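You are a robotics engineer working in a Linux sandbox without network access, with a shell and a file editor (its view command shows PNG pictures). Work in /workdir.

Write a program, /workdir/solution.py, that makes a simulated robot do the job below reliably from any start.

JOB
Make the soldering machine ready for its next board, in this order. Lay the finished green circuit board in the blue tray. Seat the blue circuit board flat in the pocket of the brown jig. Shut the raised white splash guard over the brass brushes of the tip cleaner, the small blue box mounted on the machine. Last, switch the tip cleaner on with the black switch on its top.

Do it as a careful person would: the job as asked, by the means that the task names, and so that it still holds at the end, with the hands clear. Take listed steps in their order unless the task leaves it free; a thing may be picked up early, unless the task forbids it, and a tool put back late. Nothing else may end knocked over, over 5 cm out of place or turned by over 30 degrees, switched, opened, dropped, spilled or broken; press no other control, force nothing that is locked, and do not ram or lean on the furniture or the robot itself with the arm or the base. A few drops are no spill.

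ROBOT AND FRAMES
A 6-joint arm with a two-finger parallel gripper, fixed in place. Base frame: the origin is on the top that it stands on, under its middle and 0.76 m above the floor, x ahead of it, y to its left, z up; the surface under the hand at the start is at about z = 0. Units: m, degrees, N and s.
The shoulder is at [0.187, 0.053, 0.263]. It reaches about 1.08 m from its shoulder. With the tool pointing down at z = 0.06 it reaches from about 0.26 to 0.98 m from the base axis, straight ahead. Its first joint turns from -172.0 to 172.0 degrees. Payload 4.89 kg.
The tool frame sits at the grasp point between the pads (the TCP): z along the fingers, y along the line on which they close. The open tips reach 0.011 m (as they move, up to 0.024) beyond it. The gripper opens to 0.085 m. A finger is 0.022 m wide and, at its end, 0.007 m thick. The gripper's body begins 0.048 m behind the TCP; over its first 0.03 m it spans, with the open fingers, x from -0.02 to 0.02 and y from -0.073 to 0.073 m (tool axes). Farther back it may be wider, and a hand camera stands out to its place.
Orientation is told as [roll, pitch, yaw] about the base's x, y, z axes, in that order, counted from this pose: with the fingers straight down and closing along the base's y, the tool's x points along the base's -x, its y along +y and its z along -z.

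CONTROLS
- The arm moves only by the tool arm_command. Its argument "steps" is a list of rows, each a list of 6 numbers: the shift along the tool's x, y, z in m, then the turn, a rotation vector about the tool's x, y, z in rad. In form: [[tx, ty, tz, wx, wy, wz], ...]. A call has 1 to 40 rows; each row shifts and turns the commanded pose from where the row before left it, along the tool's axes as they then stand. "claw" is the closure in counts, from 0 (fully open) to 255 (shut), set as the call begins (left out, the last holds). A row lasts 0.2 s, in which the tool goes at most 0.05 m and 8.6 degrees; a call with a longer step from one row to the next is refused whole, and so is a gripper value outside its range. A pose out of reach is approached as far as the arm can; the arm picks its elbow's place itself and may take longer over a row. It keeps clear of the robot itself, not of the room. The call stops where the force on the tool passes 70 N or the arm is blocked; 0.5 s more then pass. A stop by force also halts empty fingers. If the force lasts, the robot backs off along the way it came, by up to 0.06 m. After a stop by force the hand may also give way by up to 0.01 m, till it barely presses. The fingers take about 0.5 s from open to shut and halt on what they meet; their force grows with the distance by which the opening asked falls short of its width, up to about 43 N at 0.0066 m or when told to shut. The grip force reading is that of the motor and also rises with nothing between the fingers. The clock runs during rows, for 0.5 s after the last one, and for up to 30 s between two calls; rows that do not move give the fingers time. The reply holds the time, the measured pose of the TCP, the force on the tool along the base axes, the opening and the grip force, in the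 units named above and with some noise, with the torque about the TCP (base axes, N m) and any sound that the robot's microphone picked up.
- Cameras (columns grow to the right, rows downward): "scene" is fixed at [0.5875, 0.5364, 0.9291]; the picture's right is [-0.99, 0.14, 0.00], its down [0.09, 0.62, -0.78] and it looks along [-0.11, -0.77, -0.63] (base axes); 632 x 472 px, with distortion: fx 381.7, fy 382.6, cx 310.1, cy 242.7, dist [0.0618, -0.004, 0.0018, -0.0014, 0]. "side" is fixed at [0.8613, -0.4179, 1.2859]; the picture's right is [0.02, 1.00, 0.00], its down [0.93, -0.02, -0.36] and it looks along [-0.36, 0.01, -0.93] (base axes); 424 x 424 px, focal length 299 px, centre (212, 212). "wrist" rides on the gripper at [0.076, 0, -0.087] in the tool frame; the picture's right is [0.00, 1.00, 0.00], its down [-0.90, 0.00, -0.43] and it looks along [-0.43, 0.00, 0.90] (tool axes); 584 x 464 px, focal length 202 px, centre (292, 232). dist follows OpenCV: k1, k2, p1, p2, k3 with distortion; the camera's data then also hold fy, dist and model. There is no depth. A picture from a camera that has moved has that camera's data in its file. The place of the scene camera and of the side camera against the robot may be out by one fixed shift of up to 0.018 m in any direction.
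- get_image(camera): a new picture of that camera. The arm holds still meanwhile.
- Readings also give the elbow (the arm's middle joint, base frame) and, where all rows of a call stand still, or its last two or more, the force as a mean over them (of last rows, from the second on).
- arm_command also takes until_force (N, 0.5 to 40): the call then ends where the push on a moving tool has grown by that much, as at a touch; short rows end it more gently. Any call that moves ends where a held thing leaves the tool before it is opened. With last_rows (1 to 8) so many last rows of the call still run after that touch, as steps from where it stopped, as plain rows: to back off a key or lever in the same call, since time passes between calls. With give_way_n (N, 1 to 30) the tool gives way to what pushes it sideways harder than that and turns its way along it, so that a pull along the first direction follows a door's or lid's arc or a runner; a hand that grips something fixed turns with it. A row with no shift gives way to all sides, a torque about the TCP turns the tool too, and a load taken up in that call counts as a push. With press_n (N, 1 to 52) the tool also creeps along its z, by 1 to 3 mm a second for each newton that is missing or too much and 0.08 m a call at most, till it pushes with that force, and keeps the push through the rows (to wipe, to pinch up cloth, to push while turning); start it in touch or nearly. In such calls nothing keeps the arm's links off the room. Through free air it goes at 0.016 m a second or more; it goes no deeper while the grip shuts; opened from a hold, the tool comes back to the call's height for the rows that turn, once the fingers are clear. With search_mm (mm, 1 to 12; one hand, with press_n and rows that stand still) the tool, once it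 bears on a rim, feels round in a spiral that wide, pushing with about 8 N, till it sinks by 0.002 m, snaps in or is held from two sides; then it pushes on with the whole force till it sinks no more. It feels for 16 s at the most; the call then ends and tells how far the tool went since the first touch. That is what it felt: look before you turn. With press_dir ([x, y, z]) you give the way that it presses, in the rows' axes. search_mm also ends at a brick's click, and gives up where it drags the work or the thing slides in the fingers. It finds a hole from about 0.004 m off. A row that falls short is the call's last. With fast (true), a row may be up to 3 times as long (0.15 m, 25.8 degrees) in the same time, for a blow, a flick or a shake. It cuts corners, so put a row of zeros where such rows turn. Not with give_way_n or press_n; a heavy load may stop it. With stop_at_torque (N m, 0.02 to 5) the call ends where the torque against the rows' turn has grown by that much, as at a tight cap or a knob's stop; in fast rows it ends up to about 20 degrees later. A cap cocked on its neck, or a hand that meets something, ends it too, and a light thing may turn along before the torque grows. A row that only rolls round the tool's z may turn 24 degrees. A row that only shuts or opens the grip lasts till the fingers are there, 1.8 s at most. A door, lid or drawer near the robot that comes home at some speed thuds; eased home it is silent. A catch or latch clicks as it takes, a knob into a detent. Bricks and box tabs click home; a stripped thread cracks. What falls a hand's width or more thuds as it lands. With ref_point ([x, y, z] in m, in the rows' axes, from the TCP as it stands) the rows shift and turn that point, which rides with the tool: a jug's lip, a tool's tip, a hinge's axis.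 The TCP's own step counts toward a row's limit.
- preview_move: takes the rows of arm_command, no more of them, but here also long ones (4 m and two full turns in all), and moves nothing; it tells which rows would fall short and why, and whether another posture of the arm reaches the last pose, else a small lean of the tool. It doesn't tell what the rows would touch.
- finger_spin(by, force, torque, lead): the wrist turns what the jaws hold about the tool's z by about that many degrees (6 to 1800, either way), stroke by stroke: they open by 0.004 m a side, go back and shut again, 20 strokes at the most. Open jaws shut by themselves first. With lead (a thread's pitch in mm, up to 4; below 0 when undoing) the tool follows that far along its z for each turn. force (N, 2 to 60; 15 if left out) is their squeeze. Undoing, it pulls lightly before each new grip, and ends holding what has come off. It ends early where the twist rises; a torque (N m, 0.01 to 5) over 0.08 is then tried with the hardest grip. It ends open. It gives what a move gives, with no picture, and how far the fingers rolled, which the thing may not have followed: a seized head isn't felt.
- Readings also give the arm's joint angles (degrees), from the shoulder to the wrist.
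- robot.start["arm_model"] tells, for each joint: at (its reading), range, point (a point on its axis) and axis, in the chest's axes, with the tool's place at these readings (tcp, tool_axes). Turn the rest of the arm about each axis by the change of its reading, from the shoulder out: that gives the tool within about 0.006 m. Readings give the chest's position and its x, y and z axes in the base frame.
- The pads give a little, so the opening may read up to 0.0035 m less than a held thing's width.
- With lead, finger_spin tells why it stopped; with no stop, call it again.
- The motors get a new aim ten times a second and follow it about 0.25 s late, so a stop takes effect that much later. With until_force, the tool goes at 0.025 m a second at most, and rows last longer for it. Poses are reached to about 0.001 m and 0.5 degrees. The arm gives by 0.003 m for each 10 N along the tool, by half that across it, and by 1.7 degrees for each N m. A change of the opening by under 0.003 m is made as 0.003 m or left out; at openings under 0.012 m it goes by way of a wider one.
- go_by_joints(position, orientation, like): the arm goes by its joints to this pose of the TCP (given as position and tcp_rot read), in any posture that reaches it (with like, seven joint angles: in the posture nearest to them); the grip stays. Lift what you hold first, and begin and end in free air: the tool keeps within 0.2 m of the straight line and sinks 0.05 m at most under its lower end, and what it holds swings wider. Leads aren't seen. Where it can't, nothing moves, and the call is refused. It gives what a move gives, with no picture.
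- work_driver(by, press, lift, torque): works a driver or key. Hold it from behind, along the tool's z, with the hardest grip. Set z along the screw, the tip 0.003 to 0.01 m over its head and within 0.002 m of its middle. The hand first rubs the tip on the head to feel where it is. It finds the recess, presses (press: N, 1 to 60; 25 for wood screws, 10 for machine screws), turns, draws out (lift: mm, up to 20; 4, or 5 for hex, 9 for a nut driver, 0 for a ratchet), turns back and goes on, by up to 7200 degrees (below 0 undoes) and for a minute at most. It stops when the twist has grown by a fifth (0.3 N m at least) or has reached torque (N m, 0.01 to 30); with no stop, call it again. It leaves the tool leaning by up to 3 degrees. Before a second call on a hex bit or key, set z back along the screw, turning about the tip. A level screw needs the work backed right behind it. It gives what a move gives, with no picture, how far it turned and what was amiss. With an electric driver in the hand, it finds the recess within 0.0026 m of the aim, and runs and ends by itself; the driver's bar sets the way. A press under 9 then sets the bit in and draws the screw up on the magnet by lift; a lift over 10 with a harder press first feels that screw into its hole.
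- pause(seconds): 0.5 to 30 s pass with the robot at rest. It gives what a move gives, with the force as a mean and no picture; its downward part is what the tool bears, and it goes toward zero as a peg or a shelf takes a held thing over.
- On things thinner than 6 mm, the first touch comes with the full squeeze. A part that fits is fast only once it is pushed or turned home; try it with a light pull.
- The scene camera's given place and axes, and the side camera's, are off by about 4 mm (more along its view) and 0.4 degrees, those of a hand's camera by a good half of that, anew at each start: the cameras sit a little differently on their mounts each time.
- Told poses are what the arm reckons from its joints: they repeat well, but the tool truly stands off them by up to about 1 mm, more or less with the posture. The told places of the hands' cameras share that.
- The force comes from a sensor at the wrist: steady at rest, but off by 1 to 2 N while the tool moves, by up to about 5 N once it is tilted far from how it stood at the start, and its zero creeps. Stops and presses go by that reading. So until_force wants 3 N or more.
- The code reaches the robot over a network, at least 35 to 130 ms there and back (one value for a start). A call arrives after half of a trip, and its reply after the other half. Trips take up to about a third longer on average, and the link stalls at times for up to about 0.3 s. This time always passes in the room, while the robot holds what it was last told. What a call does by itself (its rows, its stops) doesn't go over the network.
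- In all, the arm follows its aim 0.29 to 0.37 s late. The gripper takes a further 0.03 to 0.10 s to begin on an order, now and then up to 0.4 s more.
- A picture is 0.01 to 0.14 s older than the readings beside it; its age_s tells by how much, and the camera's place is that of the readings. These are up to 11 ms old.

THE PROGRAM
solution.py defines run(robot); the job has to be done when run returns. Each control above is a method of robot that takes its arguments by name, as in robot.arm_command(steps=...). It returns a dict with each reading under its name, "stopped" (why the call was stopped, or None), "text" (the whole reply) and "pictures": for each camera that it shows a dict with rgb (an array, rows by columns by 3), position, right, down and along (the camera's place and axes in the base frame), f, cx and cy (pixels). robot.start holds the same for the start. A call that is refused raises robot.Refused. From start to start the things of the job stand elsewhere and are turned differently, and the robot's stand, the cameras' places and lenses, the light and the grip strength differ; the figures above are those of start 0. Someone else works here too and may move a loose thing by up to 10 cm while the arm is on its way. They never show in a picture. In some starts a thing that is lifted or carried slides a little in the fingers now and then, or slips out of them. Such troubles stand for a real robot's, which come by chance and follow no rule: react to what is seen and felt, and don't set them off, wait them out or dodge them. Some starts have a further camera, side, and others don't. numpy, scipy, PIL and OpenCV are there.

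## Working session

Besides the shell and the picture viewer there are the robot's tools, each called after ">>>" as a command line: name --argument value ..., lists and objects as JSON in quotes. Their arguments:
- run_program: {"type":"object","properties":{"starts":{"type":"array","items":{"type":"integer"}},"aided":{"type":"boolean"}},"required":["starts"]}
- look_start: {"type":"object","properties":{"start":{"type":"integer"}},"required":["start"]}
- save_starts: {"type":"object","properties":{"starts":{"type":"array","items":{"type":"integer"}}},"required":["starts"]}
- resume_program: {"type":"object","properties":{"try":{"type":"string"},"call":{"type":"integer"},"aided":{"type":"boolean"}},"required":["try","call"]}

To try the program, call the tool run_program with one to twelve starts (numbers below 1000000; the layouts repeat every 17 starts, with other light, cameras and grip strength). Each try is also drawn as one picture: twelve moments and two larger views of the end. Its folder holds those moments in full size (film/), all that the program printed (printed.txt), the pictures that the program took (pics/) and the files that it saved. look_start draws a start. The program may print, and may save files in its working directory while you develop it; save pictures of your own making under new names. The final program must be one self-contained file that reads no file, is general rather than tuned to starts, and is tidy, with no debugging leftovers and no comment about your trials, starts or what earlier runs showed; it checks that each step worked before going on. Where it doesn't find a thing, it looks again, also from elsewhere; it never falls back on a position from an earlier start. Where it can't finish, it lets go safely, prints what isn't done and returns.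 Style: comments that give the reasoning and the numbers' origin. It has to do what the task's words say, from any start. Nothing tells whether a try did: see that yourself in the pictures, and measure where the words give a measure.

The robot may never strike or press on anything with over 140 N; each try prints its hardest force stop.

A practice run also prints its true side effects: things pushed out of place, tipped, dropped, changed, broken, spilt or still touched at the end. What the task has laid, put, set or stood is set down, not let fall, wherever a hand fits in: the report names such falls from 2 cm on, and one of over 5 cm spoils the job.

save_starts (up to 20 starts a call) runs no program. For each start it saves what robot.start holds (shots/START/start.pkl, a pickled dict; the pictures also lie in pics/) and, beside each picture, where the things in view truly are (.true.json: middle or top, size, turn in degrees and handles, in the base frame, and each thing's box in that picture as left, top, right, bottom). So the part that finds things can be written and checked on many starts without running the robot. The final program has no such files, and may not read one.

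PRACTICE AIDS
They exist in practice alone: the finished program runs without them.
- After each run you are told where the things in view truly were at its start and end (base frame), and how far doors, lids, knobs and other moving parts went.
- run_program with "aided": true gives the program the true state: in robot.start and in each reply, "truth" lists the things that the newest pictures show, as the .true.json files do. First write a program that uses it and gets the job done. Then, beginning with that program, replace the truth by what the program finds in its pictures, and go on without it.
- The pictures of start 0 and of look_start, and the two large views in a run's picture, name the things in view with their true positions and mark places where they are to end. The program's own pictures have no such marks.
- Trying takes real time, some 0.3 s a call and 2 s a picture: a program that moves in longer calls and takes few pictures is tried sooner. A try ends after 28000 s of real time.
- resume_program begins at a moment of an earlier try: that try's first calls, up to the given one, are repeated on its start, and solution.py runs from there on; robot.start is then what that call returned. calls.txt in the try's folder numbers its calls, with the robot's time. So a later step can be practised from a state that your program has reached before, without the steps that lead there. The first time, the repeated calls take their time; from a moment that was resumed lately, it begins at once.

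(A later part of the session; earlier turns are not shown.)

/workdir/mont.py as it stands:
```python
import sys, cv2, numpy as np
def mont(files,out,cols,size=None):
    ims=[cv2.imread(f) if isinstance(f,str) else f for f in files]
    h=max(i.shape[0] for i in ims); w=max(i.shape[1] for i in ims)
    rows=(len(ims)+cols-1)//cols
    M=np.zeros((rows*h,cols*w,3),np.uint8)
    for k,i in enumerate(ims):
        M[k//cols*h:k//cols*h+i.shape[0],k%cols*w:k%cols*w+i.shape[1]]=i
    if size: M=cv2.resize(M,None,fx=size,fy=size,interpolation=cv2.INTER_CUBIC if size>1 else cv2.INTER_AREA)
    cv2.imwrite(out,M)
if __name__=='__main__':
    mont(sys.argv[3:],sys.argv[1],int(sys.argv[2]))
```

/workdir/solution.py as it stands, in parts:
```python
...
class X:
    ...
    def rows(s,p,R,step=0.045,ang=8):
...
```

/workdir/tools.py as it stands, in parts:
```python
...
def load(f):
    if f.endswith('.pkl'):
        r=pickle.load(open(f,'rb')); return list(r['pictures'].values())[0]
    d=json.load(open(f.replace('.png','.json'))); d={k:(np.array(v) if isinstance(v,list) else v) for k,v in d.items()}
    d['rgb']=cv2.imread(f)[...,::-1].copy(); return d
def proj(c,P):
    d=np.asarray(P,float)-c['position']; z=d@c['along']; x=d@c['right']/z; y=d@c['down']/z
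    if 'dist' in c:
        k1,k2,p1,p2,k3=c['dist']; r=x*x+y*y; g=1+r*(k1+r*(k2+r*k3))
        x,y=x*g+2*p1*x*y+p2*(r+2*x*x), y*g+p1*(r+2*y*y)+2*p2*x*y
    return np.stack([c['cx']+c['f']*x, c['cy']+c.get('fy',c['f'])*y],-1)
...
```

View /workdir/start0/pics/000_scene.png

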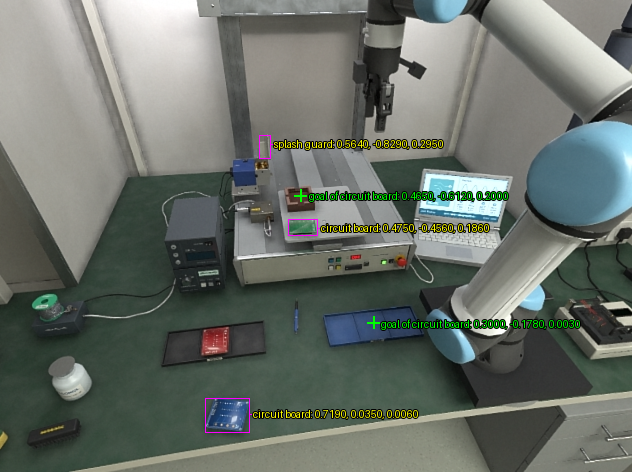

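```bash
cd /workdir; python - <<'E'
import pickle, json, glob
import numpy as np
for i in range(0,57):
    s=pickle.load(open(f'shots/{i}/start.pkl','rb'))
    seen={}
    for f in sorted(glob.glob(f'shots/{i}/pics/*.true.json')):
        for t in json.load(open(f))['things']:
            n=t['name']; c=t.get('centre',t.get('top'))
            if n=='circuit board': n='G' if c[2]>.1 else 'B'
            n={'blue board tray':'T','jig pocket':'J','splash guard':'gd','tip cleaner switch':'sw'}.get(n,n)
            seen.setdefault(n,set()).add((c[0],c[1],t.get('yaw')))
    print(i,i%17,np.round(s['position'],2),s['tcp_rot'][2],''.join(k[:2] for k in s['pictures']),' '.join(f'{k}{sorted(v)}' for k,v in sorted(seen.items()) if k!='gd'))
E
python mont.py v/a.png 3 shots/{1,2,3,4,5,6,7,8,9}/pics/000_scene.png; python mont.py v/b.png 3 shots/{10,11,12,13,14,15,16,17,18}/pics/000_scene.png
```

```text
0 0 [ 0.33 -0.29  0.59] 0.1 scwrsi B[(0.719, 0.035, 75.0)] G[(0.475, -0.456, -94.0)] J[(0.465, -0.612, -180.0)] T[(0.3, -0.178, -180.0)] sw[(0.645, -0.812, None)]
1 1 [0.39 0.27 0.57] -0.1 scwrsi B[(0.517, 0.525, -69.0)] G[(0.619, -0.023, -163.0)] J[(0.761, -0.104, -135.0)] T[(0.334, 0.09, -135.0)] sw[(1.031, -0.118, None)]
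2 2 [ 0.47 -0.07  0.61] 0.0 scwrsi B[(0.341, 0.361, -95.0)] G[(0.704, -0.252, -40.0)] J[(0.761, -0.104, -135.0)] T[(0.321, 0.103, -135.0)]
3 3 [0.31 0.24 0.59] 0.0 scwrsi B[(0.347, 0.334, 30.0)] G[(0.616, -0.06, 108.0)] J[(0.761, -0.104, -135.0)] T[(0.4, 0.067, -135.0)] sw[(1.031, -0.118, None)]
4 4 [ 0.22 -0.42  0.55] 0.0 scwrsi B[(0.672, 0.04, -123.0)] G[(0.425, -0.461, -152.0)] J[(0.464, -0.612, 180.0)] T[(0.243, -0.235, 180.0)] sliding table[(0.4, -0.554, None)] sw[(0.645, -0.812, None)]
5 5 [ 0.21 -0.43  0.54] 0.0 scwrsi B[(0.581, 0.027, 96.0)] G[(0.335, -0.442, -91.0)] J[(0.465, -0.612, -180.0)] T[(0.3, -0.18, -180.0)] sliding table[(0.4, -0.553, None)] sw[(0.645, -0.812, None)]
6 6 [0.39 0.28 0.55] 0.0 scwrsi B[(0.28, -0.317, -168.0)] G[(0.777, -0.039, -117.0)] J[(0.741, 0.125, -45.0)] T[(0.548, -0.301, -45.0)] soldering station[(0.427, 0.303, -45.0)] sw[(0.754, 0.394, None)]
7 7 [ 0.04 -0.47  0.54] -0.1 scwrsi B[(0.784, 0.006, -46.0)] G[(0.415, -0.462, 36.0)] J[(0.465, -0.612, -180.0)] T[(0.3, -0.144, -180.0)]
8 8 [ 0.21 -0.42  0.53] 0.0 scwrsi B[(0.781, -0.109, -117.0)] G[(0.408, -0.466, -88.0)] J[(0.465, -0.612, -180.0)] T[(0.236, -0.235, -180.0)] sliding table[(0.4, -0.553, None)]
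9 9 [ 0.34 -0.29  0.54] 0.0 scwrsi B[(0.306, 0.391, 33.0)] G[(0.534, -0.199, 120.0)] J[(0.69, -0.175, -135.0)] T[(0.344, 0.011, -135.0)] sw[(0.96, -0.189, None)]
10 10 [0.43 0.2  0.52] 0.0 scwrsi B[(0.439, 0.506, -67.0)] G[(0.616, -0.054, -54.0)] J[(0.761, -0.104, -135.0)] T[(0.325, 0.1, -135.0)] sw[(1.031, -0.118, None)]
11 11 [ 0.4  -0.21  0.53] 0.0 scwrsi B[(0.488, -0.102, 7.0)] G[(0.388, -0.454, 139.0)] J[(0.415, -0.612, -180.0)] T[(0.22, -0.235, -180.0)] sw[(0.595, -0.812, None)]
12 12 [0.46 0.11 0.56] 0.0 scwrsi B[(0.226, -0.358, -148.0)] G[(0.662, -0.1, 166.0)] J[(0.67, 0.125, -45.0)] T[(0.567, -0.305, -45.0)] board jig[(0.67, 0.125, -45.0)] sliding table[(0.674, 0.038, None)] soldering iron[(0.527, 0.214, -45.0)] soldering station[(0.356, 0.303, -45.0)] soldering station switch[(0.301, 0.178, None)] sw[(0.683, 0.394, None)]
13 13 [ 0.34 -0.18  0.61] 0.0 scwrsi B[(0.606, 0.534, 177.0)] G[(0.694, -0.194, -44.0)] J[(0.761, -0.104, -135.0)] T[(0.346, 0.078, -135.0)]
14 14 [ 0.44 -0.18  0.56] -0.1 scwrsi B[(0.61, 0.602, 177.0)] G[(0.61, -0.141, -171.0)] J[(0.761, -0.104, -135.0)] T[(0.401, 0.069, -135.0)] sw[(1.031, -0.118, None)]
15 15 [ 0.46 -0.21  0.55] 0.0 scwrsi B[(0.367, 0.441, -82.0)] G[(0.688, -0.192, 147.0)] J[(0.761, -0.104, -135.0)] T[(0.293, 0.132, -135.0)] sw[(1.031, -0.118, None)]
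16 16 [ 0.43 -0.09  0.55] 0.0 scwrsi B[(0.837, -0.023, -73.0)] G[(0.382, -0.495, -85.0)] J[(0.465, -0.612, -180.0)] T[(0.3, -0.157, -180.0)] sw[(0.645, -0.812, None)]
17 0 [ 0.39 -0.23  0.56] 0.0 scwrsi B[(0.719, 0.035, 75.0)] G[(0.475, -0.456, -94.0)] J[(0.465, -0.612, -180.0)] T[(0.3, -0.178, -180.0)] sw[(0.645, -0.812, None)]
18 1 [ 0.56 -0.06  0.52] 0.0 scwrsi B[(0.517, 0.525, -69.0)] G[(0.619, -0.023, -163.0)] J[(0.761, -0.104, -135.0)] T[(0.334, 0.09, -135.0)] board jig[(0.761, -0.104, -135.0)] sliding table[(0.675, -0.108, None)]
19 2 [0.51 0.19 0.51] 0.0 scwrsi B[(0.341, 0.361, -95.0)] G[(0.704, -0.252, -40.0)] J[(0.761, -0.104, -135.0)] T[(0.321, 0.103, -135.0)] sw[(1.031, -0.118, None)]
20 3 [ 0.31 -0.24  0.61] 0.0 scwrsi B[(0.347, 0.335, 30.0)] G[(0.616, -0.06, 108.0)] J[(0.761, -0.104, -135.0)] T[(0.4, 0.067, -135.0)] sw[(1.031, -0.118, None)]
21 4 [ 0.41 -0.24  0.57] 0.0 scwrsi B[(0.672, 0.04, -122.0)] G[(0.425, -0.461, -152.0)] J[(0.465, -0.612, -180.0)] T[(0.243, -0.235, -180.0)] sw[(0.645, -0.812, None)]
22 5 [ 0.47 -0.2   0.56] 0.0 scwrsi B[(0.581, 0.027, 96.0)] G[(0.335, -0.442, -91.0)] J[(0.464, -0.612, 180.0)] T[(0.3, -0.18, 180.0)] sw[(0.645, -0.812, None)]
23 6 [0.33 0.21 0.61] 0.0 scwrsi B[(0.28, -0.317, -168.0)] G[(0.777, -0.039, -117.0)] J[(0.741, 0.125, -45.0)] T[(0.548, -0.301, -45.0)] sw[(0.754, 0.394, None)]
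24 7 [ 0.55 -0.08  0.57] 0.0 scwrsi B[(0.784, 0.006, -46.0)] G[(0.415, -0.462, 36.0)] J[(0.464, -0.612, 180.0)] T[(0.3, -0.144, 180.0)]
25 8 [ 0.24 -0.3   0.59] 0.0 scwrsi B[(0.781, -0.109, -117.0)] G[(0.408, -0.466, -88.0)] J[(0.465, -0.612, -180.0)] T[(0.236, -0.235, -180.0)] sw[(0.645, -0.812, None)]
26 9 [ 0.47 -0.01  0.58] 0.0 scwrsi B[(0.306, 0.391, 33.0)] G[(0.534, -0.199, 120.0)] J[(0.691, -0.175, -135.0)] T[(0.344, 0.011, -135.0)] sw[(0.96, -0.188, None)]
27 10 [ 0.46 -0.27  0.54] -0.1 scwrsi B[(0.439, 0.506, -67.0)] G[(0.616, -0.054, -54.0)] J[(0.761, -0.104, -135.0)] T[(0.325, 0.1, -135.0)] sw[(1.031, -0.118, None)]
28 11 [ 0.53 -0.06  0.56] 0.0 scwrsi B[(0.488, -0.102, 7.0)] G[(0.388, -0.454, 139.0)] J[(0.414, -0.612, 180.0)] T[(0.22, -0.235, 180.0)] sw[(0.595, -0.812, None)]
29 12 [0.36 0.31 0.56] 0.0 scwrsi B[(0.226, -0.358, -148.0)] G[(0.662, -0.1, 166.0)] J[(0.67, 0.125, -45.0)] T[(0.567, -0.305, -45.0)] soldering station[(0.356, 0.303, -45.0)] sw[(0.683, 0.394, None)]
30 13 [ 0.46 -0.11  0.61] 0.1 scwrsi B[(0.606, 0.534, 177.0)] G[(0.694, -0.194, -44.0)] J[(0.761, -0.104, -135.0)] T[(0.346, 0.078, -135.0)] sw[(1.031, -0.118, None)]
31 14 [0.5  0.05 0.52] 0.1 scwrsi B[(0.61, 0.602, 177.0)] G[(0.61, -0.141, -171.0)] J[(0.761, -0.104, -135.0)] T[(0.401, 0.069, -135.0)] sliding table[(0.675, -0.108, None)] sw[(1.031, -0.118, None)]
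32 15 [0.5  0.03 0.54] 0.1 scwrsi B[(0.367, 0.441, -82.0)] G[(0.688, -0.191, 147.0)] J[(0.761, -0.104, -135.0)] T[(0.293, 0.132, -135.0)] sliding table[(0.675, -0.108, None)]
33 16 [ 0.24 -0.41  0.52] -0.1 scwrsi B[(0.837, -0.023, -73.0)] G[(0.382, -0.495, -85.0)] J[(0.465, -0.612, -180.0)] T[(0.3, -0.157, -180.0)] board jig[(0.465, -0.612, -180.0)] sliding table[(0.4, -0.553, None)]
34 0 [ 0.34 -0.31  0.51] 0.0 scwrsi B[(0.719, 0.035, 75.0)] G[(0.475, -0.456, -94.0)] J[(0.465, -0.612, -180.0)] T[(0.3, -0.178, -180.0)] sliding table[(0.4, -0.553, None)] sw[(0.645, -0.812, None)]
35 1 [0.31 0.23 0.59] 0.2 scwrsi B[(0.517, 0.525, -69.0)] G[(0.619, -0.023, -163.0)] J[(0.761, -0.104, -135.0)] T[(0.334, 0.09, -135.0)] sw[(1.031, -0.118, None)]
36 2 [ 0.5  -0.26  0.51] 0.0 scwrsi B[(0.341, 0.361, -95.0)] G[(0.704, -0.252, -40.0)] J[(0.761, -0.104, -135.0)] T[(0.321, 0.103, -135.0)] board jig[(0.761, -0.104, -135.0)] sliding table[(0.675, -0.108, None)] sw[(1.031, -0.118, None)]
37 3 [0.47 0.06 0.54] 0.1 scwrsi B[(0.347, 0.335, 30.0)] G[(0.616, -0.06, 108.0)] J[(0.761, -0.104, -135.0)] T[(0.4, 0.067, -135.0)] sw[(1.031, -0.118, None)]
38 4 [ 0.47 -0.09  0.59] -0.1 scwrsi B[(0.672, 0.04, -123.0)] G[(0.425, -0.461, -152.0)] J[(0.464, -0.612, 180.0)] T[(0.243, -0.235, 180.0)] sw[(0.645, -0.812, None)]
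39 5 [ 0.09 -0.47  0.59] 0.0 scwrsi B[(0.581, 0.027, 96.0)] G[(0.335, -0.442, -91.0)] J[(0.465, -0.612, -180.0)] T[(0.3, -0.18, -180.0)]
40 6 [ 0.33 -0.21  0.61] 0.1 scwrsi B[(0.28, -0.317, -168.0)] G[(0.777, -0.039, -117.0)] J[(0.741, 0.125, -45.0)] T[(0.548, -0.3, -45.0)] sw[(0.754, 0.394, None)]
41 7 [ 0.34 -0.31  0.58] 0.0 scwrsi B[(0.784, 0.006, -46.0)] G[(0.415, -0.462, 36.0)] J[(0.465, -0.612, -180.0)] T[(0.3, -0.144, -180.0)] sw[(0.645, -0.812, None)]
42 8 [ 0.47 -0.09  0.59] -0.1 scwrsi B[(0.781, -0.109, -117.0)] G[(0.408, -0.466, -88.0)] J[(0.464, -0.612, 180.0)] T[(0.236, -0.235, 180.0)] sw[(0.645, -0.812, None)]
43 9 [ 0.46 -0.01  0.61] 0.0 scwrsi B[(0.306, 0.391, 33.0)] G[(0.534, -0.199, 120.0)] J[(0.691, -0.175, -135.0)] T[(0.344, 0.011, -135.0)] sw[(0.96, -0.188, None)]
44 10 [0.47 0.08 0.55] 0.1 scwrsi B[(0.439, 0.506, -67.0)] G[(0.616, -0.054, -54.0)] J[(0.761, -0.104, -135.0)] T[(0.325, 0.1, -135.0)] sw[(1.031, -0.118, None)]
45 11 [ 0.02 -0.47  0.56] 0.0 scwrsi B[(0.488, -0.102, 7.0)] G[(0.388, -0.454, 139.0)] J[(0.414, -0.612, 180.0)] T[(0.22, -0.235, 180.0)]
46 12 [ 0.47 -0.21  0.59] 0.0 scwrsi B[(0.226, -0.358, -148.0)] G[(0.662, -0.1, 166.0)] J[(0.67, 0.125, -45.0)] T[(0.567, -0.305, -45.0)] sw[(0.683, 0.394, None)]
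47 13 [ 0.45 -0.09  0.57] 0.0 scwrsi B[(0.606, 0.534, 177.0)] G[(0.694, -0.194, -44.0)] J[(0.761, -0.104, -135.0)] T[(0.346, 0.078, -135.0)] sw[(1.031, -0.118, None)]
48 14 [0.47 0.07 0.56] 0.0 scwrsi B[(0.61, 0.602, 177.0)] G[(0.61, -0.141, -171.0)] J[(0.761, -0.104, -135.0)] T[(0.401, 0.069, -135.0)] sw[(1.031, -0.118, None)]
49 15 [0.35 0.16 0.58] 0.0 scwrsi B[(0.367, 0.441, -82.0)] G[(0.688, -0.191, 147.0)] J[(0.761, -0.104, -135.0)] T[(0.293, 0.132, -135.0)] sw[(1.031, -0.118, None)]
50 16 [ 0.44 -0.07  0.51] 0.0 scwrsi B[(0.837, -0.023, -73.0)] G[(0.382, -0.495, -85.0)] J[(0.465, -0.612, -180.0)] T[(0.3, -0.157, -180.0)] sw[(0.645, -0.812, None)]
51 0 [ 0.47 -0.03  0.52] 0.0 scwrsi B[(0.719, 0.035, 75.0)] G[(0.475, -0.456, -94.0)] J[(0.465, -0.612, -180.0)] T[(0.3, -0.178, -180.0)] sw[(0.645, -0.812, None)]
52 1 [0.34 0.18 0.62] 0.1 scwrsi B[(0.517, 0.525, -69.0)] G[(0.619, -0.023, -163.0)] J[(0.761, -0.104, -135.0)] T[(0.334, 0.09, -135.0)] sw[(1.031, -0.118, None)]
53 2 [0.36 0.14 0.61] 0.1 scwrsi B[(0.341, 0.361, -95.0)] G[(0.704, -0.252, -40.0)] J[(0.761, -0.104, -135.0)] T[(0.321, 0.103, -135.0)] sw[(1.031, -0.118, None)]
54 3 [ 0.3  -0.25  0.61] 0.0 scwrsi B[(0.347, 0.335, 30.0)] G[(0.616, -0.06, 108.0)] J[(0.761, -0.104, -135.0)] T[(0.4, 0.067, -135.0)] sw[(1.031, -0.118, None)]
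55 4 [ 0.3  -0.25  0.6 ] -0.2 scwrsi B[(0.672, 0.04, -122.0)] G[(0.425, -0.461, -152.0)] J[(0.465, -0.612, -180.0)] T[(0.243, -0.235, -180.0)] sw[(0.645, -0.812, None)]
56 5 [ 0.03 -0.47  0.57] 0.0 scwrsi B[(0.581, 0.027, 96.0)] G[(0.335, -0.442, -91.0)] J[(0.464, -0.612, 180.0)] T[(0.3, -0.18, 180.0)]
```

View /workdir/v/a.png

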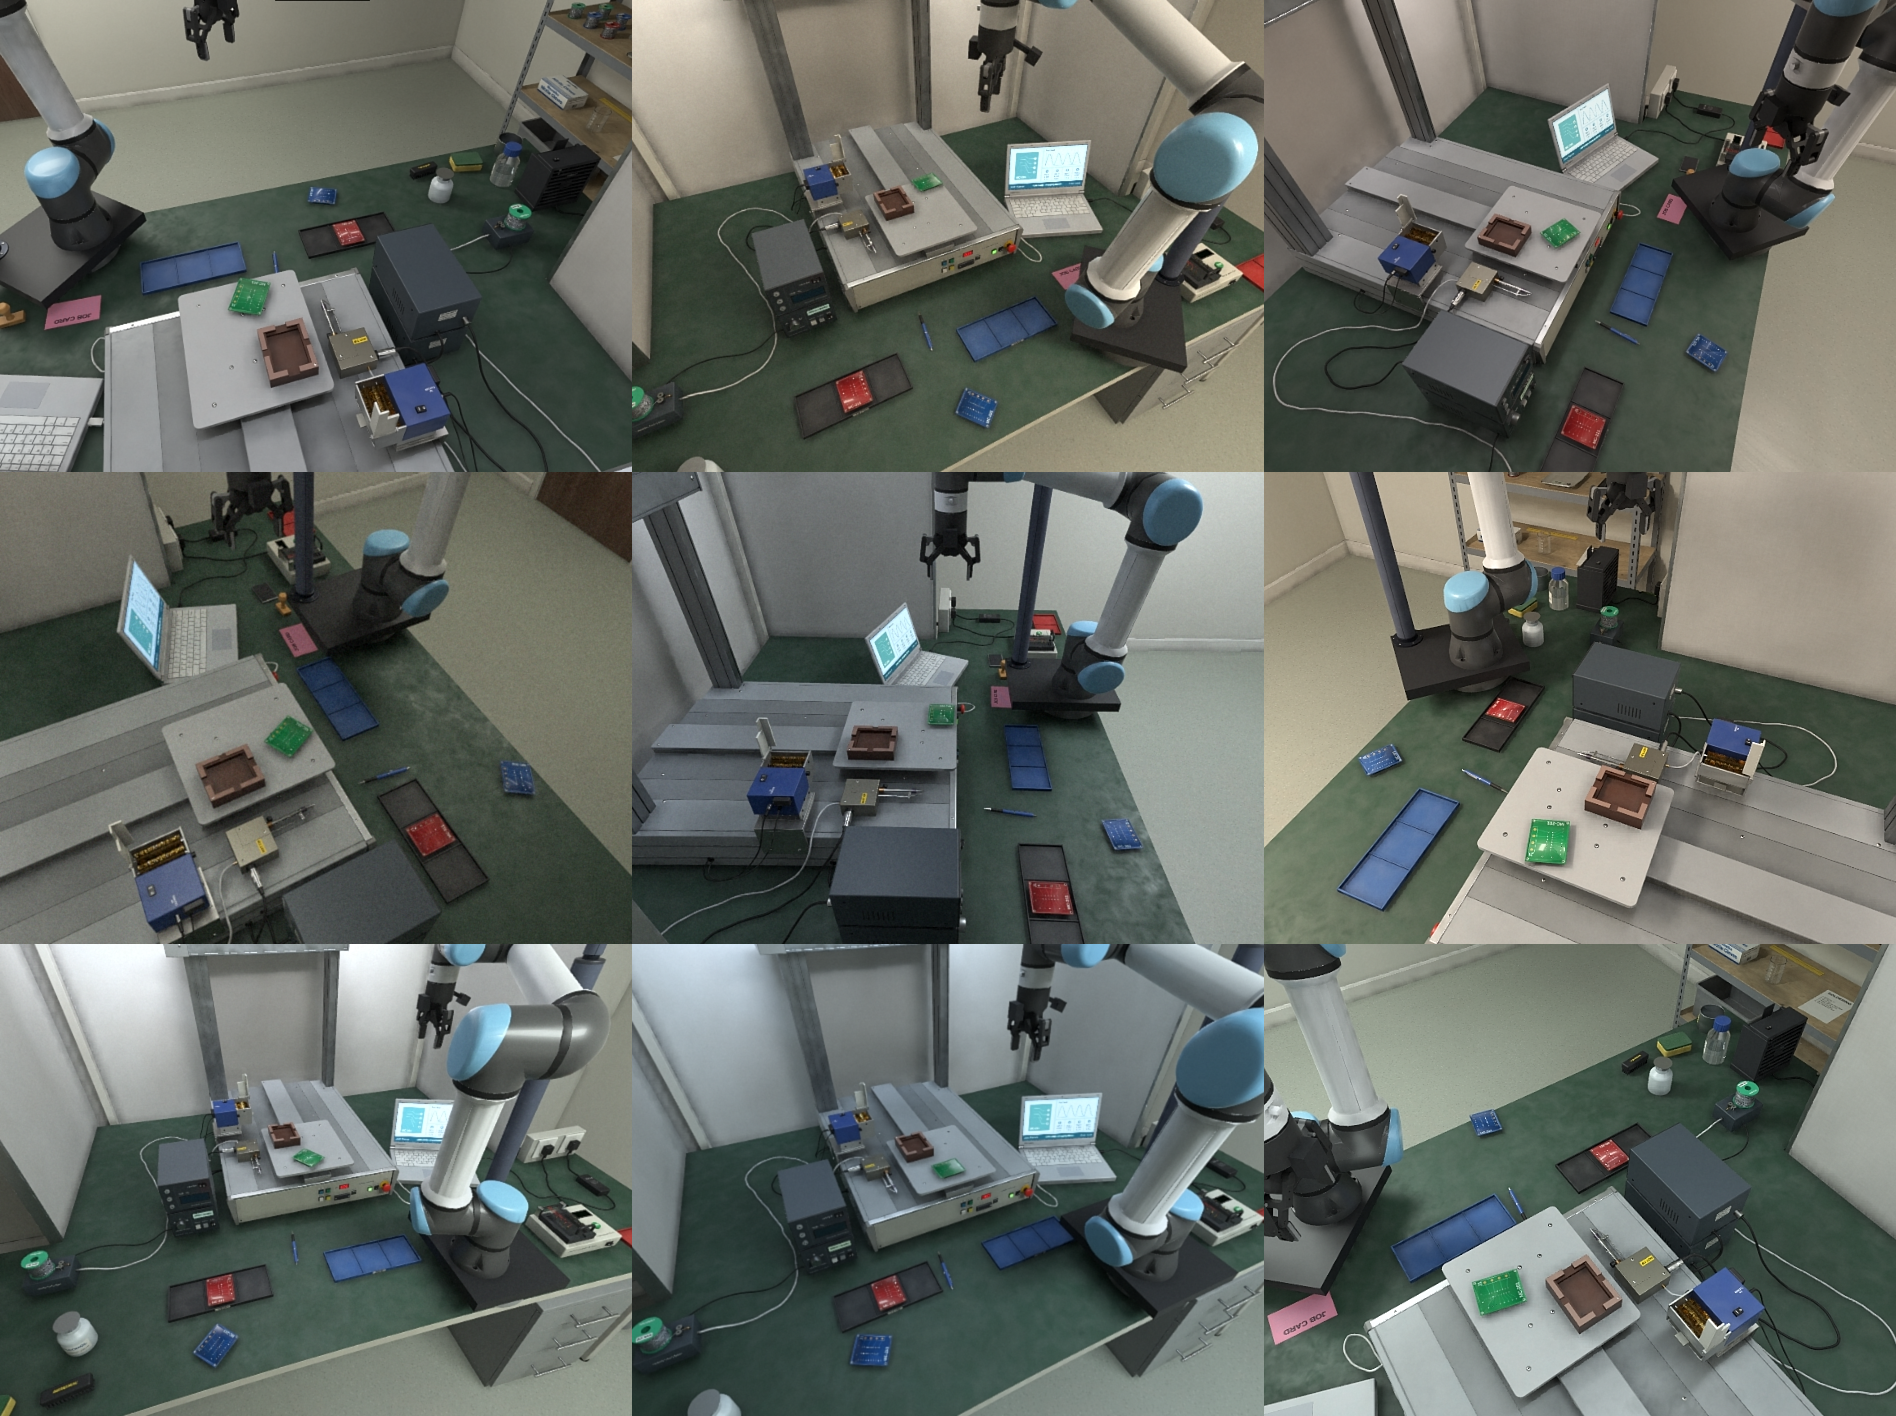

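View /workdir/v/b.png

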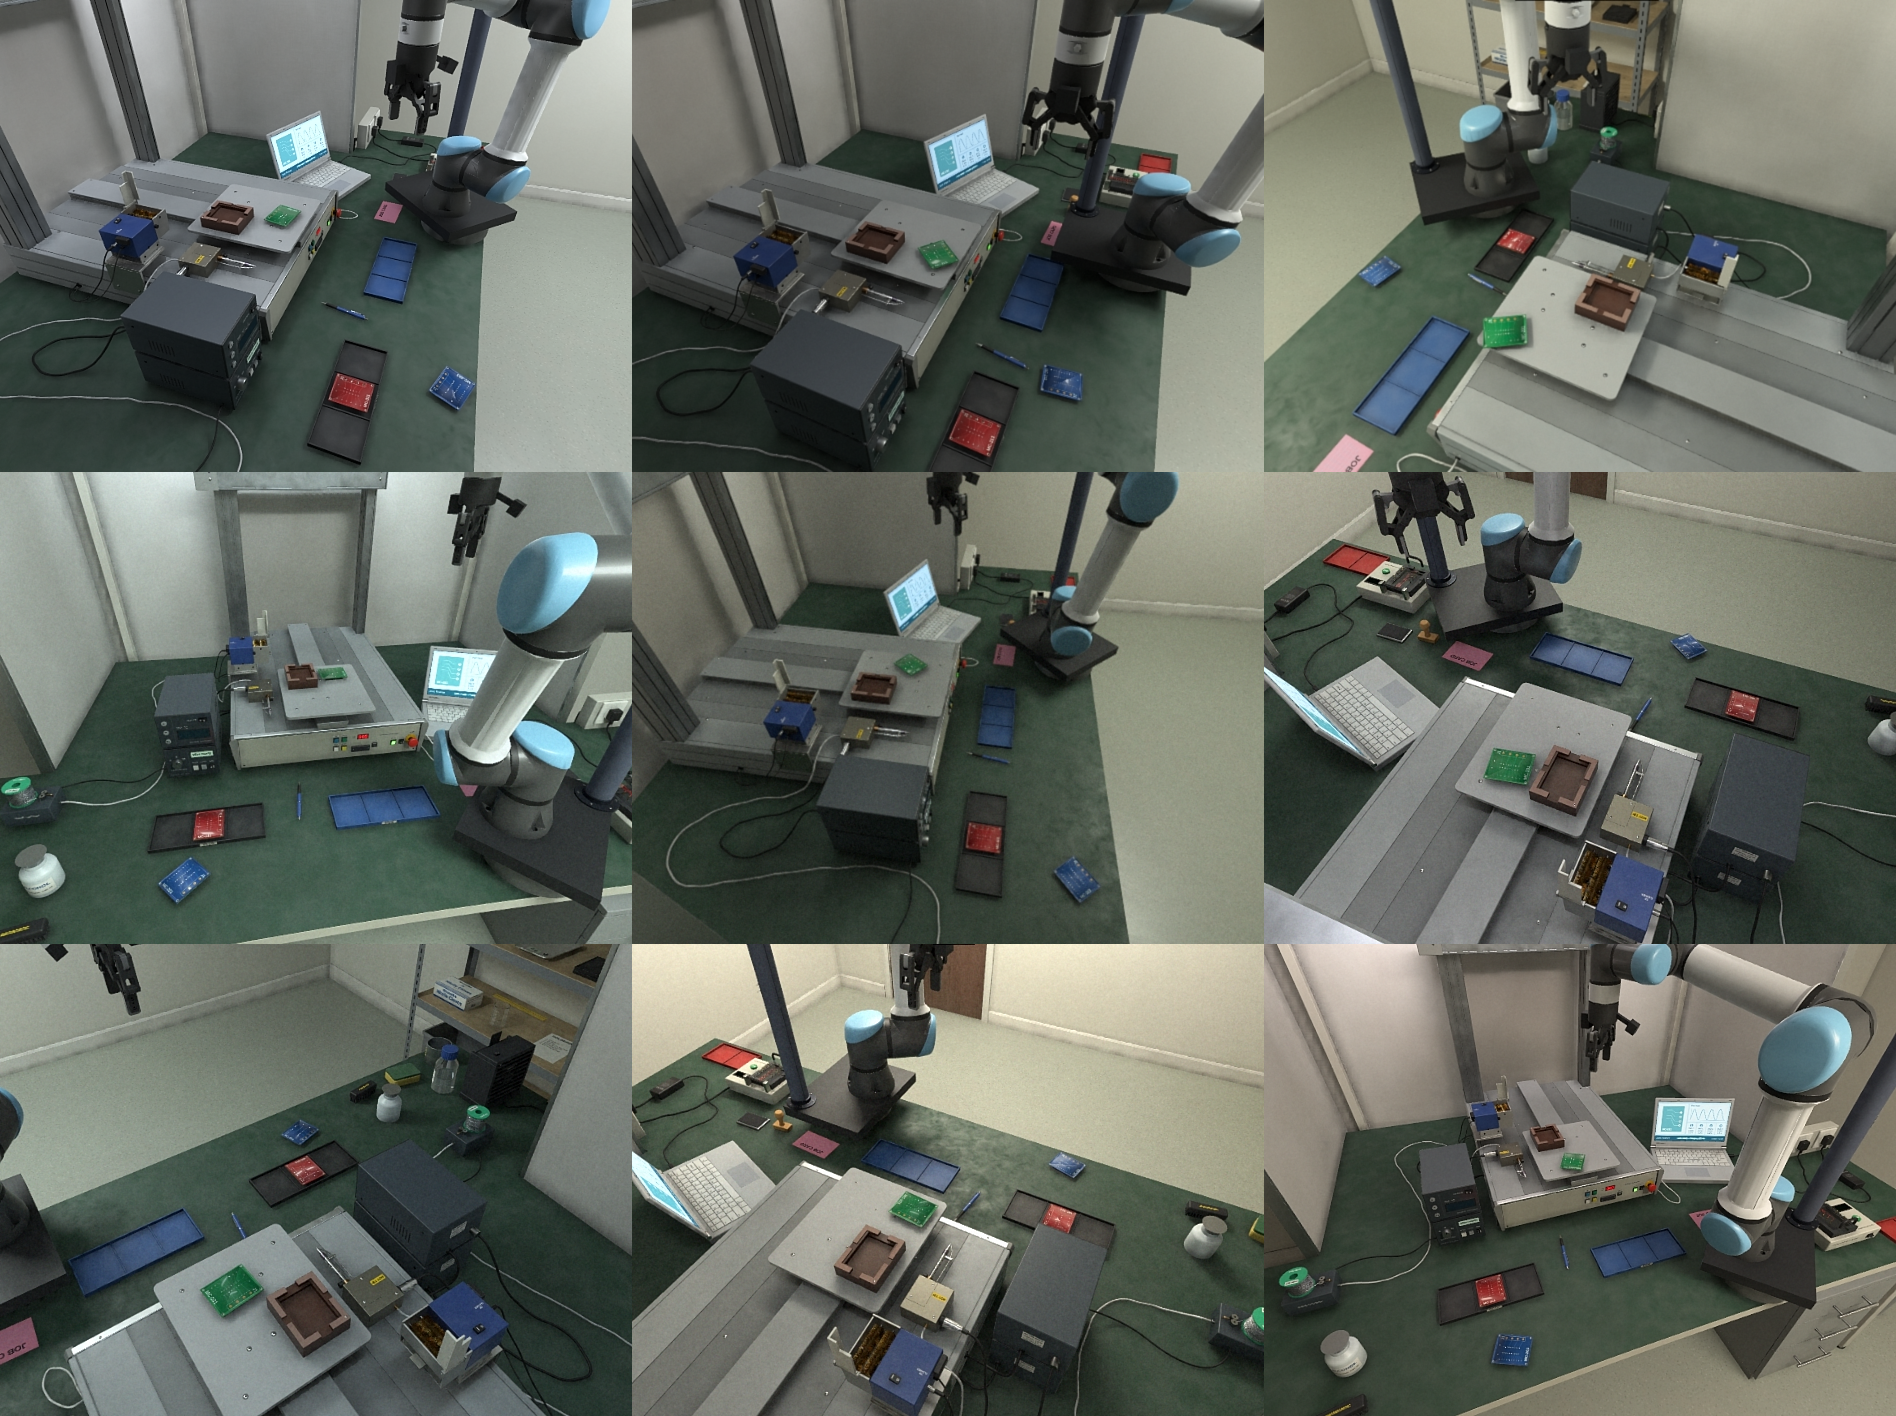

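```bash
cd /workdir; cat > truth.py <<'E'
import pickle, json, glob
import numpy as np
def layout(i):
    """true poses: name -> (x,y,z_top,yaw of the thing's own X (short side for boards/jig, long for tray))"""
    out={}
    for j in range(i%17,57,17):
        for f in sorted(glob.glob(f'/workdir/shots/{j}/pics/*.true.json')):
            for t in json.load(open(f))['things']:
                n=t['name']; c=t.get('centre',t.get('top'))
                if n=='circuit board': out['green' if c[2]>.1 else 'blue']=(c[0],c[1],c[2]+.004,np.radians(t['yaw']))
                if n=='blue board tray': out['tray']=(c[0],c[1],.005,np.radians(t['yaw']+180))
                if n=='jig pocket': out['jig']=(c[0],c[1],.212,np.radians(t['yaw']+180))
    x,y,z,a=out['jig']; c,s=np.cos(a),np.sin(a)
    out['cleaner']=(x+c*.185+s*.173,y+s*.185-c*.173,.252,a)
    return {k:np.array(v) for k,v in out.items()}
HALF={'green':(.036,.044),'blue':(.036,.044),'tray':(.14,.056),'jig':(.047,.0567),'cleaner':(.0394,.0474)}
E
cat > st.py <<'E'
from tools import *; from truth import *
import matplotlib; matplotlib.use('Agg'); import matplotlib.pyplot as plt
fig,ax=plt.subplots(2,2,figsize=(16,14))
col={'green':'lime','blue':'blue','tray':'cyan','jig':'brown','cleaner':'purple','bench':'darkgreen','white':'k'}
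for i in range(57):
    s=pickle.load(open(f'shots/{i}/start.pkl','rb')); L=layout(i)
    for cn,c in s['pictures'].items():
        im=c['rgb'].astype(np.float32)+8
        lg=np.log(im); a=lg[...,0]-lg[...,1]; b=lg[...,2]-lg[...,1]; v=im.mean(2)
        m=(v>np.percentile(v,60))&(im.max(2)<255)&(abs(a)<.3)&(abs(b)<.3)
        w=np.array([np.median(a[m]),np.median(b[m])])
        ax[0,0].plot(*w,'k.')
        for n,p in list(L.items())+[('bench',L['blue']+[0.07,-.0,0,0])]:
            h=HALF.get(n,(.01,.01)); g=np.stack(np.meshgrid(np.linspace(-.7,.7,12)*h[0],np.linspace(-.7,.7,12)*h[1]),-1).reshape(-1,2)
            R=np.array([[np.cos(p[3]),-np.sin(p[3])],[np.sin(p[3]),np.cos(p[3])]])
            P=np.c_[g@R.T+p[:2],np.full(len(g),p[2])]
            if ((P-c['position'])@c['along']).min()<.05: continue
            uv=proj(c,P).astype(int)
            if uv.min()<0 or uv[:,0].max()>=im.shape[1] or uv[:,1].max()>=im.shape[0]: continue
            ab=np.array([np.median(x[uv[:,1],uv[:,0]]) for x in (a,b,v)])
            mk={'scene':'o','side':'s','wrist':'x'}[cn]
            ax[0,0].plot(*ab[:2],mk,color=col[n],ms=4); ax[0,1].plot(*(ab[:2]-w),mk,color=col[n],ms=4)
            ax[1,0].plot(ab[2],(ab[1]-w[1])-(ab[0]-w[0])/2,mk,color=col[n],ms=4)
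            ax[1,1].plot(ab[2],-(ab[1]-w[1])/2-(ab[0]-w[0])/2,mk,color=col[n],ms=4)
for x in ax.ravel(): x.grid()
plt.tight_layout(); plt.savefig('v/a.png',dpi=80)
E
python st.py
```

```text
Traceback (most recent call last):
  File "/workdir/st.py", line 2, in <module>
    import matplotlib; matplotlib.use('Agg'); import matplotlib.pyplot as plt
    ^^^^^^^^^^^^^^^^^
ModuleNotFoundError: No module named 'matplotlib'
```

```bash
cd /workdir; cat > plot.py <<'E'
import numpy as np, cv2
class Ax:
    def __init__(s,xr,yr,n=700,step=(.2,.2)):
        s.xr,s.yr,s.n=xr,yr,n; s.im=np.full((n,n,3),255,np.uint8)
        for x in np.arange(np.ceil(xr[0]/step[0]),xr[1]/step[0])*step[0]:
            u=s.uv(x,0)[0]; cv2.line(s.im,(u,0),(u,n),(220,220,220)); cv2.putText(s.im,f'{x:.3g}',(u,n-4),0,.35,(0,0,0))
        for y in np.arange(np.ceil(yr[0]/step[1]),yr[1]/step[1])*step[1]:
            v=s.uv(0,y)[1]; cv2.line(s.im,(0,v),(n,v),(220,220,220)); cv2.putText(s.im,f'{y:.3g}',(2,v),0,.35,(0,0,0))
    def uv(s,x,y): return int((x-s.xr[0])/(s.xr[1]-s.xr[0])*s.n), int((s.yr[1]-y)/(s.yr[1]-s.yr[0])*s.n)
    def plot(s,x,y,c,mk=0): cv2.drawMarker(s.im,s.uv(x,y),c,mk,6)
E
python - <<'E'
s=open('/workdir/st.py').read()
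s=s.replace("import matplotlib; matplotlib.use('Agg'); import matplotlib.pyplot as plt","from plot import Ax")
s=s.replace("fig,ax=plt.subplots(2,2,figsize=(16,14))","ax={(0,0):Ax((-1.4,.8),(-.8,1.2)),(0,1):Ax((-1.4,.8),(-.8,1.2)),(1,0):Ax((0,220),(-.6,1.4),step=(20,.2)),(1,1):Ax((0,220),(-.6,1.2),step=(20,.2))}")
s=s.replace("col={'green':'lime','blue':'blue','tray':'cyan','jig':'brown','cleaner':'purple','bench':'darkgreen','white':'k'}","col={'green':(0,220,0),'blue':(255,0,0),'tray':(220,200,0),'jig':(0,60,200),'cleaner':(200,0,200),'bench':(0,80,0)}")
s=s.replace("plot(*w,'k.')","plot(*w,(0,0,0))").replace("{'scene':'o','side':'s','wrist':'x'}","{'scene':3,'side':4,'wrist':1}").replace("mk,color=col[n],ms=4","col[n],mk")
s=s[:s.index('for x in ax.ravel')]+"mont([a.im for a in ax.values()],'v/a.png',2)\n"
open('/workdir/st.py','w').write(s)
E
python st.py
```

```text
(no output)
```

View /workdir/v/a.png

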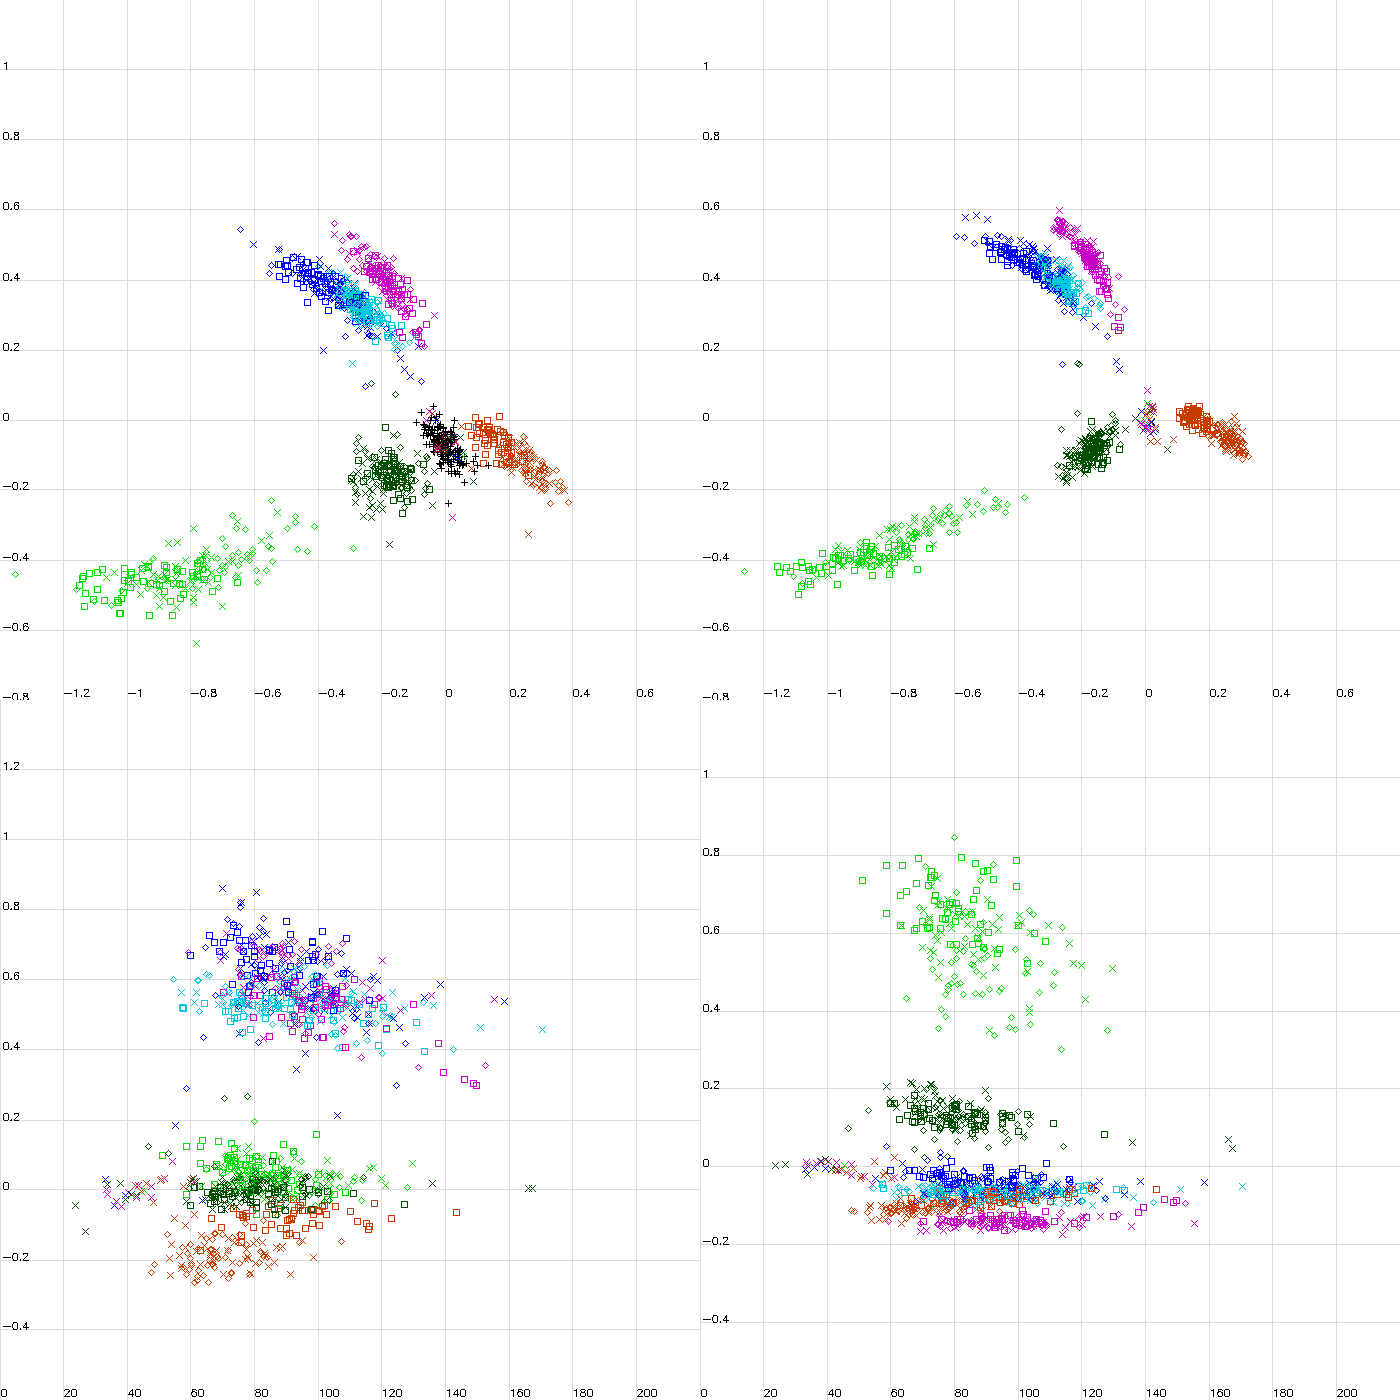

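```bash
cd /workdir; cat > dev/arm.py <<'E'
import numpy as np, cv2, pickle
from scipy.spatial.transform import Rotation

UP = np.array([0.0, 0.0, 1.0])
DOWN = np.diag([-1.0, 1.0, -1.0])
def turn(vector):
    return Rotation.from_rotvec(vector).as_matrix()
def turn_of(matrix):
    return Rotation.from_matrix(matrix).as_rotvec()
def wrap(a, period=2*np.pi):
    return (a + period/2) % period - period/2
def tool(yaw, lean=(0,0,0)):
    return turn(lean) @ turn(yaw*UP) @ DOWN
def yaw_lean(R):
    axis=np.cross(-UP,R[:,2]); s=np.linalg.norm(axis)
    lean=axis*(np.arctan2(s,-R[2,2])/s) if s>1e-9 else np.zeros(3)
    F=turn(-lean)@R@DOWN
    return np.arctan2(F[1,0],F[0,0]),lean

class Arm:
    def __init__(self, robot):
        self.robot=robot
        m=robot.start['arm_model']
        pts=np.array(m['point'])+robot.start['chest position']
        self.hub=pts[0]; side=np.array(m['axis'][1])
        flat=lambda v:np.linalg.norm(v-side*(v@side))
        self.upper,self.fore=flat(pts[3]-pts[1]),flat(pts[4]-pts[3])
        self.offset=(pts[6]-pts[0])@side
        self.hand=pts[5][2]-m['tcp'][2]-robot.start['chest position'][2]
        self.link=np.linalg.norm((pts[6]-pts[5])[:2])
        self.read(robot.start); self.aim=self.p,self.R
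    def read(self,r):
        self.last=r; self.p=np.array(r['position'])
        self.R=Rotation.from_euler('xyz',r['tcp_rot'],degrees=True).as_matrix()@DOWN
    def posture(self,p,R):
        w=p-self.hand*R[:,2]-self.hub; rho=np.hypot(w[0],w[1])
        first=np.arctan2(w[1],w[0])-np.arcsin(min(1,self.offset/rho))
        side=np.array([-np.sin(first),np.cos(first),0]); k=np.cross(side,R[:,2])
        d=np.linalg.norm(w+self.link*k/np.linalg.norm(k)-self.offset*side)
        c=(d*d-self.upper**2-self.fore**2)/(2*self.upper*self.fore)
        return first,np.arccos(np.clip(c,-1,1)),np.arctan2(side@R[:,0],side@R[:,1])
    def follow(self,poses,step=.045,**k):
        p0,R0=self.aim; rows=[]
        for p,R in poses:
            w=turn_of(R0.T@R); n=int(max(1,np.ceil(np.linalg.norm(p-p0)/step),np.ceil(np.linalg.norm(w)/.14)))
            for i in range(n): rows.append([*map(float,(R0@turn(w*i/n)).T@(p-p0)/n),*map(float,w/n)])
            p0,R0=p,R
        for i in range(0,len(rows),40):
            self.read(self.robot.arm_command(steps=rows[i:i+40],**k))
            if self.last['stopped']: break
        ok=not self.last['stopped'] and np.linalg.norm(self.p-p0)<.004
        self.aim=(p0,R0) if ok else (self.p,self.R)
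        L=self.last; print('  ->',L['position'],L['tcp_rot'],'err',np.round((self.p-p0)*1e3,1),L['stopped'],'F',L['ft_force'],'J',L['joint angles'],np.round(np.degrees(self.posture(self.p,self.R))),[l for l in L['text'].split('\n') if 'sound' in l or 'hear' in l or 'click' in l or 'thud' in l])
        return ok
    def go(self,p,R=None,**k): return self.follow([(np.array(p,float),self.aim[1] if R is None else R)],**k)
    def swing(self,p,R,**k):
        p0,R0=self.aim; (y0,l0),(y1,l1)=yaw_lean(R0),yaw_lean(R)
        a,b=self.posture(p0,R0),self.posture(p,R)
        about=b[0]-a[0]-(b[2]-a[2]); dy=about+wrap(y1-y0-about)
        u,v=p0-self.hub,p-self.hub
        az0,az1=np.arctan2(u[1],u[0]),np.arctan2(v[1],v[0]); r0,r1=np.hypot(*u[:2]),np.hypot(*v[:2])
        n=int(max(np.hypot(np.hypot(max(r0,r1)*(az1-az0),r1-r0),v[2]-u[2])/k.get('step',.045),np.hypot(dy,np.linalg.norm(l1-l0))/.135))+1
        out=[]
        for s in np.arange(1,n+1)/n:
            az,r=az0+s*(az1-az0),r0+s*(r1-r0)
            out.append((self.hub+[r*np.cos(az),r*np.sin(az),u[2]+s*(v[2]-u[2])],tool(y0+s*dy,l0+s*(l1-l0))))
        return self.follow(out,**k)
    def grip(self,c):
        self.read(self.robot.arm_command(steps=[[0]*6]*2,claw=c))
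    def pic(self,name,cam='wrist'):
        r=self.robot.get_image(camera=cam); pickle.dump(r,open(name+'.pkl','wb'))
        print(name,[(t['name'],t['now']) for t in r.get('truth',[]) if 'now' in t])
        return r
E
cat > dev/e5.py <<'E'
def run(robot):
    A=Arm(robot); print(A.upper,A.fore,A.offset,A.hand,A.link)
    jig=[t for t in robot.start['truth'] if t['name']=='jig pocket'][0]
    yaw=np.radians(jig['yaw']+180); M=turn(yaw*UP)
    C=np.array([*jig['top'][:2],.252])+M@[.185,-.173,0]
    hinge=C+M@[-.0905,-.047,.004]
    out=(C-A.hub)*[1,1,0]; out/=np.linalg.norm(out)
    for t in range(15,46,5):
        R=tool(yaw+np.pi/2,np.cross(out,UP)*np.radians(t))
        # keep the tool's y square to the guard's swing
        x=np.cross(M[:,0],R[:,2]); x/=np.linalg.norm(x); x*=np.sign(x@R[:,0]); R=np.c_[x,np.cross(R[:,2],x),R[:,2]]
        E=R@[-.011,0,.024]
        e=min(A.posture(q-E,R)[1] for q in (hinge+M@[0,-.025,.12],C+M@[0,-.028,.04]))
        print(t,np.degrees(e))
        if e>np.radians(22): break
    A.grip(255)
    A.swing(hinge+M@[0,.1,.2]-E,R); A.pic('g0')
    A.go(hinge+M@[0,-.025,.12]-E); A.pic('g1')
    A.go(hinge+M@[0,-.025,.072]-E,step=.02); A.pic('g2')
    arc=lambda a:(hinge+M@[0,.072*np.cos(a)-.002*np.sin(a),.072*np.sin(a)+.002*np.cos(a)]-E,R)
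    a0=100
    for a in (80,60,40,20,8):
        A.follow([arc(np.radians(b)) for b in np.linspace(a0,a,5)[1:]],step=.01); a0=a
        A.pic(f'h{a}'); A.pic(f's{a}','scene')
    A.go(A.aim[0]-.02*UP,step=.001,until_force=4); print(A.last['text']); print('edge',M.T@(A.p+E-hinge))
    A.go(A.aim[0]+.05*UP); A.pic('g3')
    # switch
    corners=[R@[sx*.011,sy*.007,.024] for sx in (1,-1) for sy in (1,-1)]
    print(np.round([M.T@c for c in corners],4))
    K=min(corners,key=lambda c:c[2])
    sw=C+M@[-.011,-.028,0]
    A.go(sw+.04*UP-K); A.pic('w0')
    A.go(sw+.012*UP-K); A.pic('w1')
    for i in range(3):
        A.go(A.aim[0]-.012*UP,step=.001,until_force=3); print(A.last['text']); print('corner',M.T@(A.p+K-C))
        print(robot.pause(seconds=.5)['text'])
        A.pic(f'w{i+2}')
    A.go(A.aim[0]+.05*UP); A.pic('w5')
    A.go(A.aim[0]+M@[-.03,.12,.03]); A.pic('w6'); A.pic('s6','scene')
    print(robot.pause(seconds=1)['text'])
E
cat dev/arm.py dev/e5.py > solution.py
```

```text
(no output)
```

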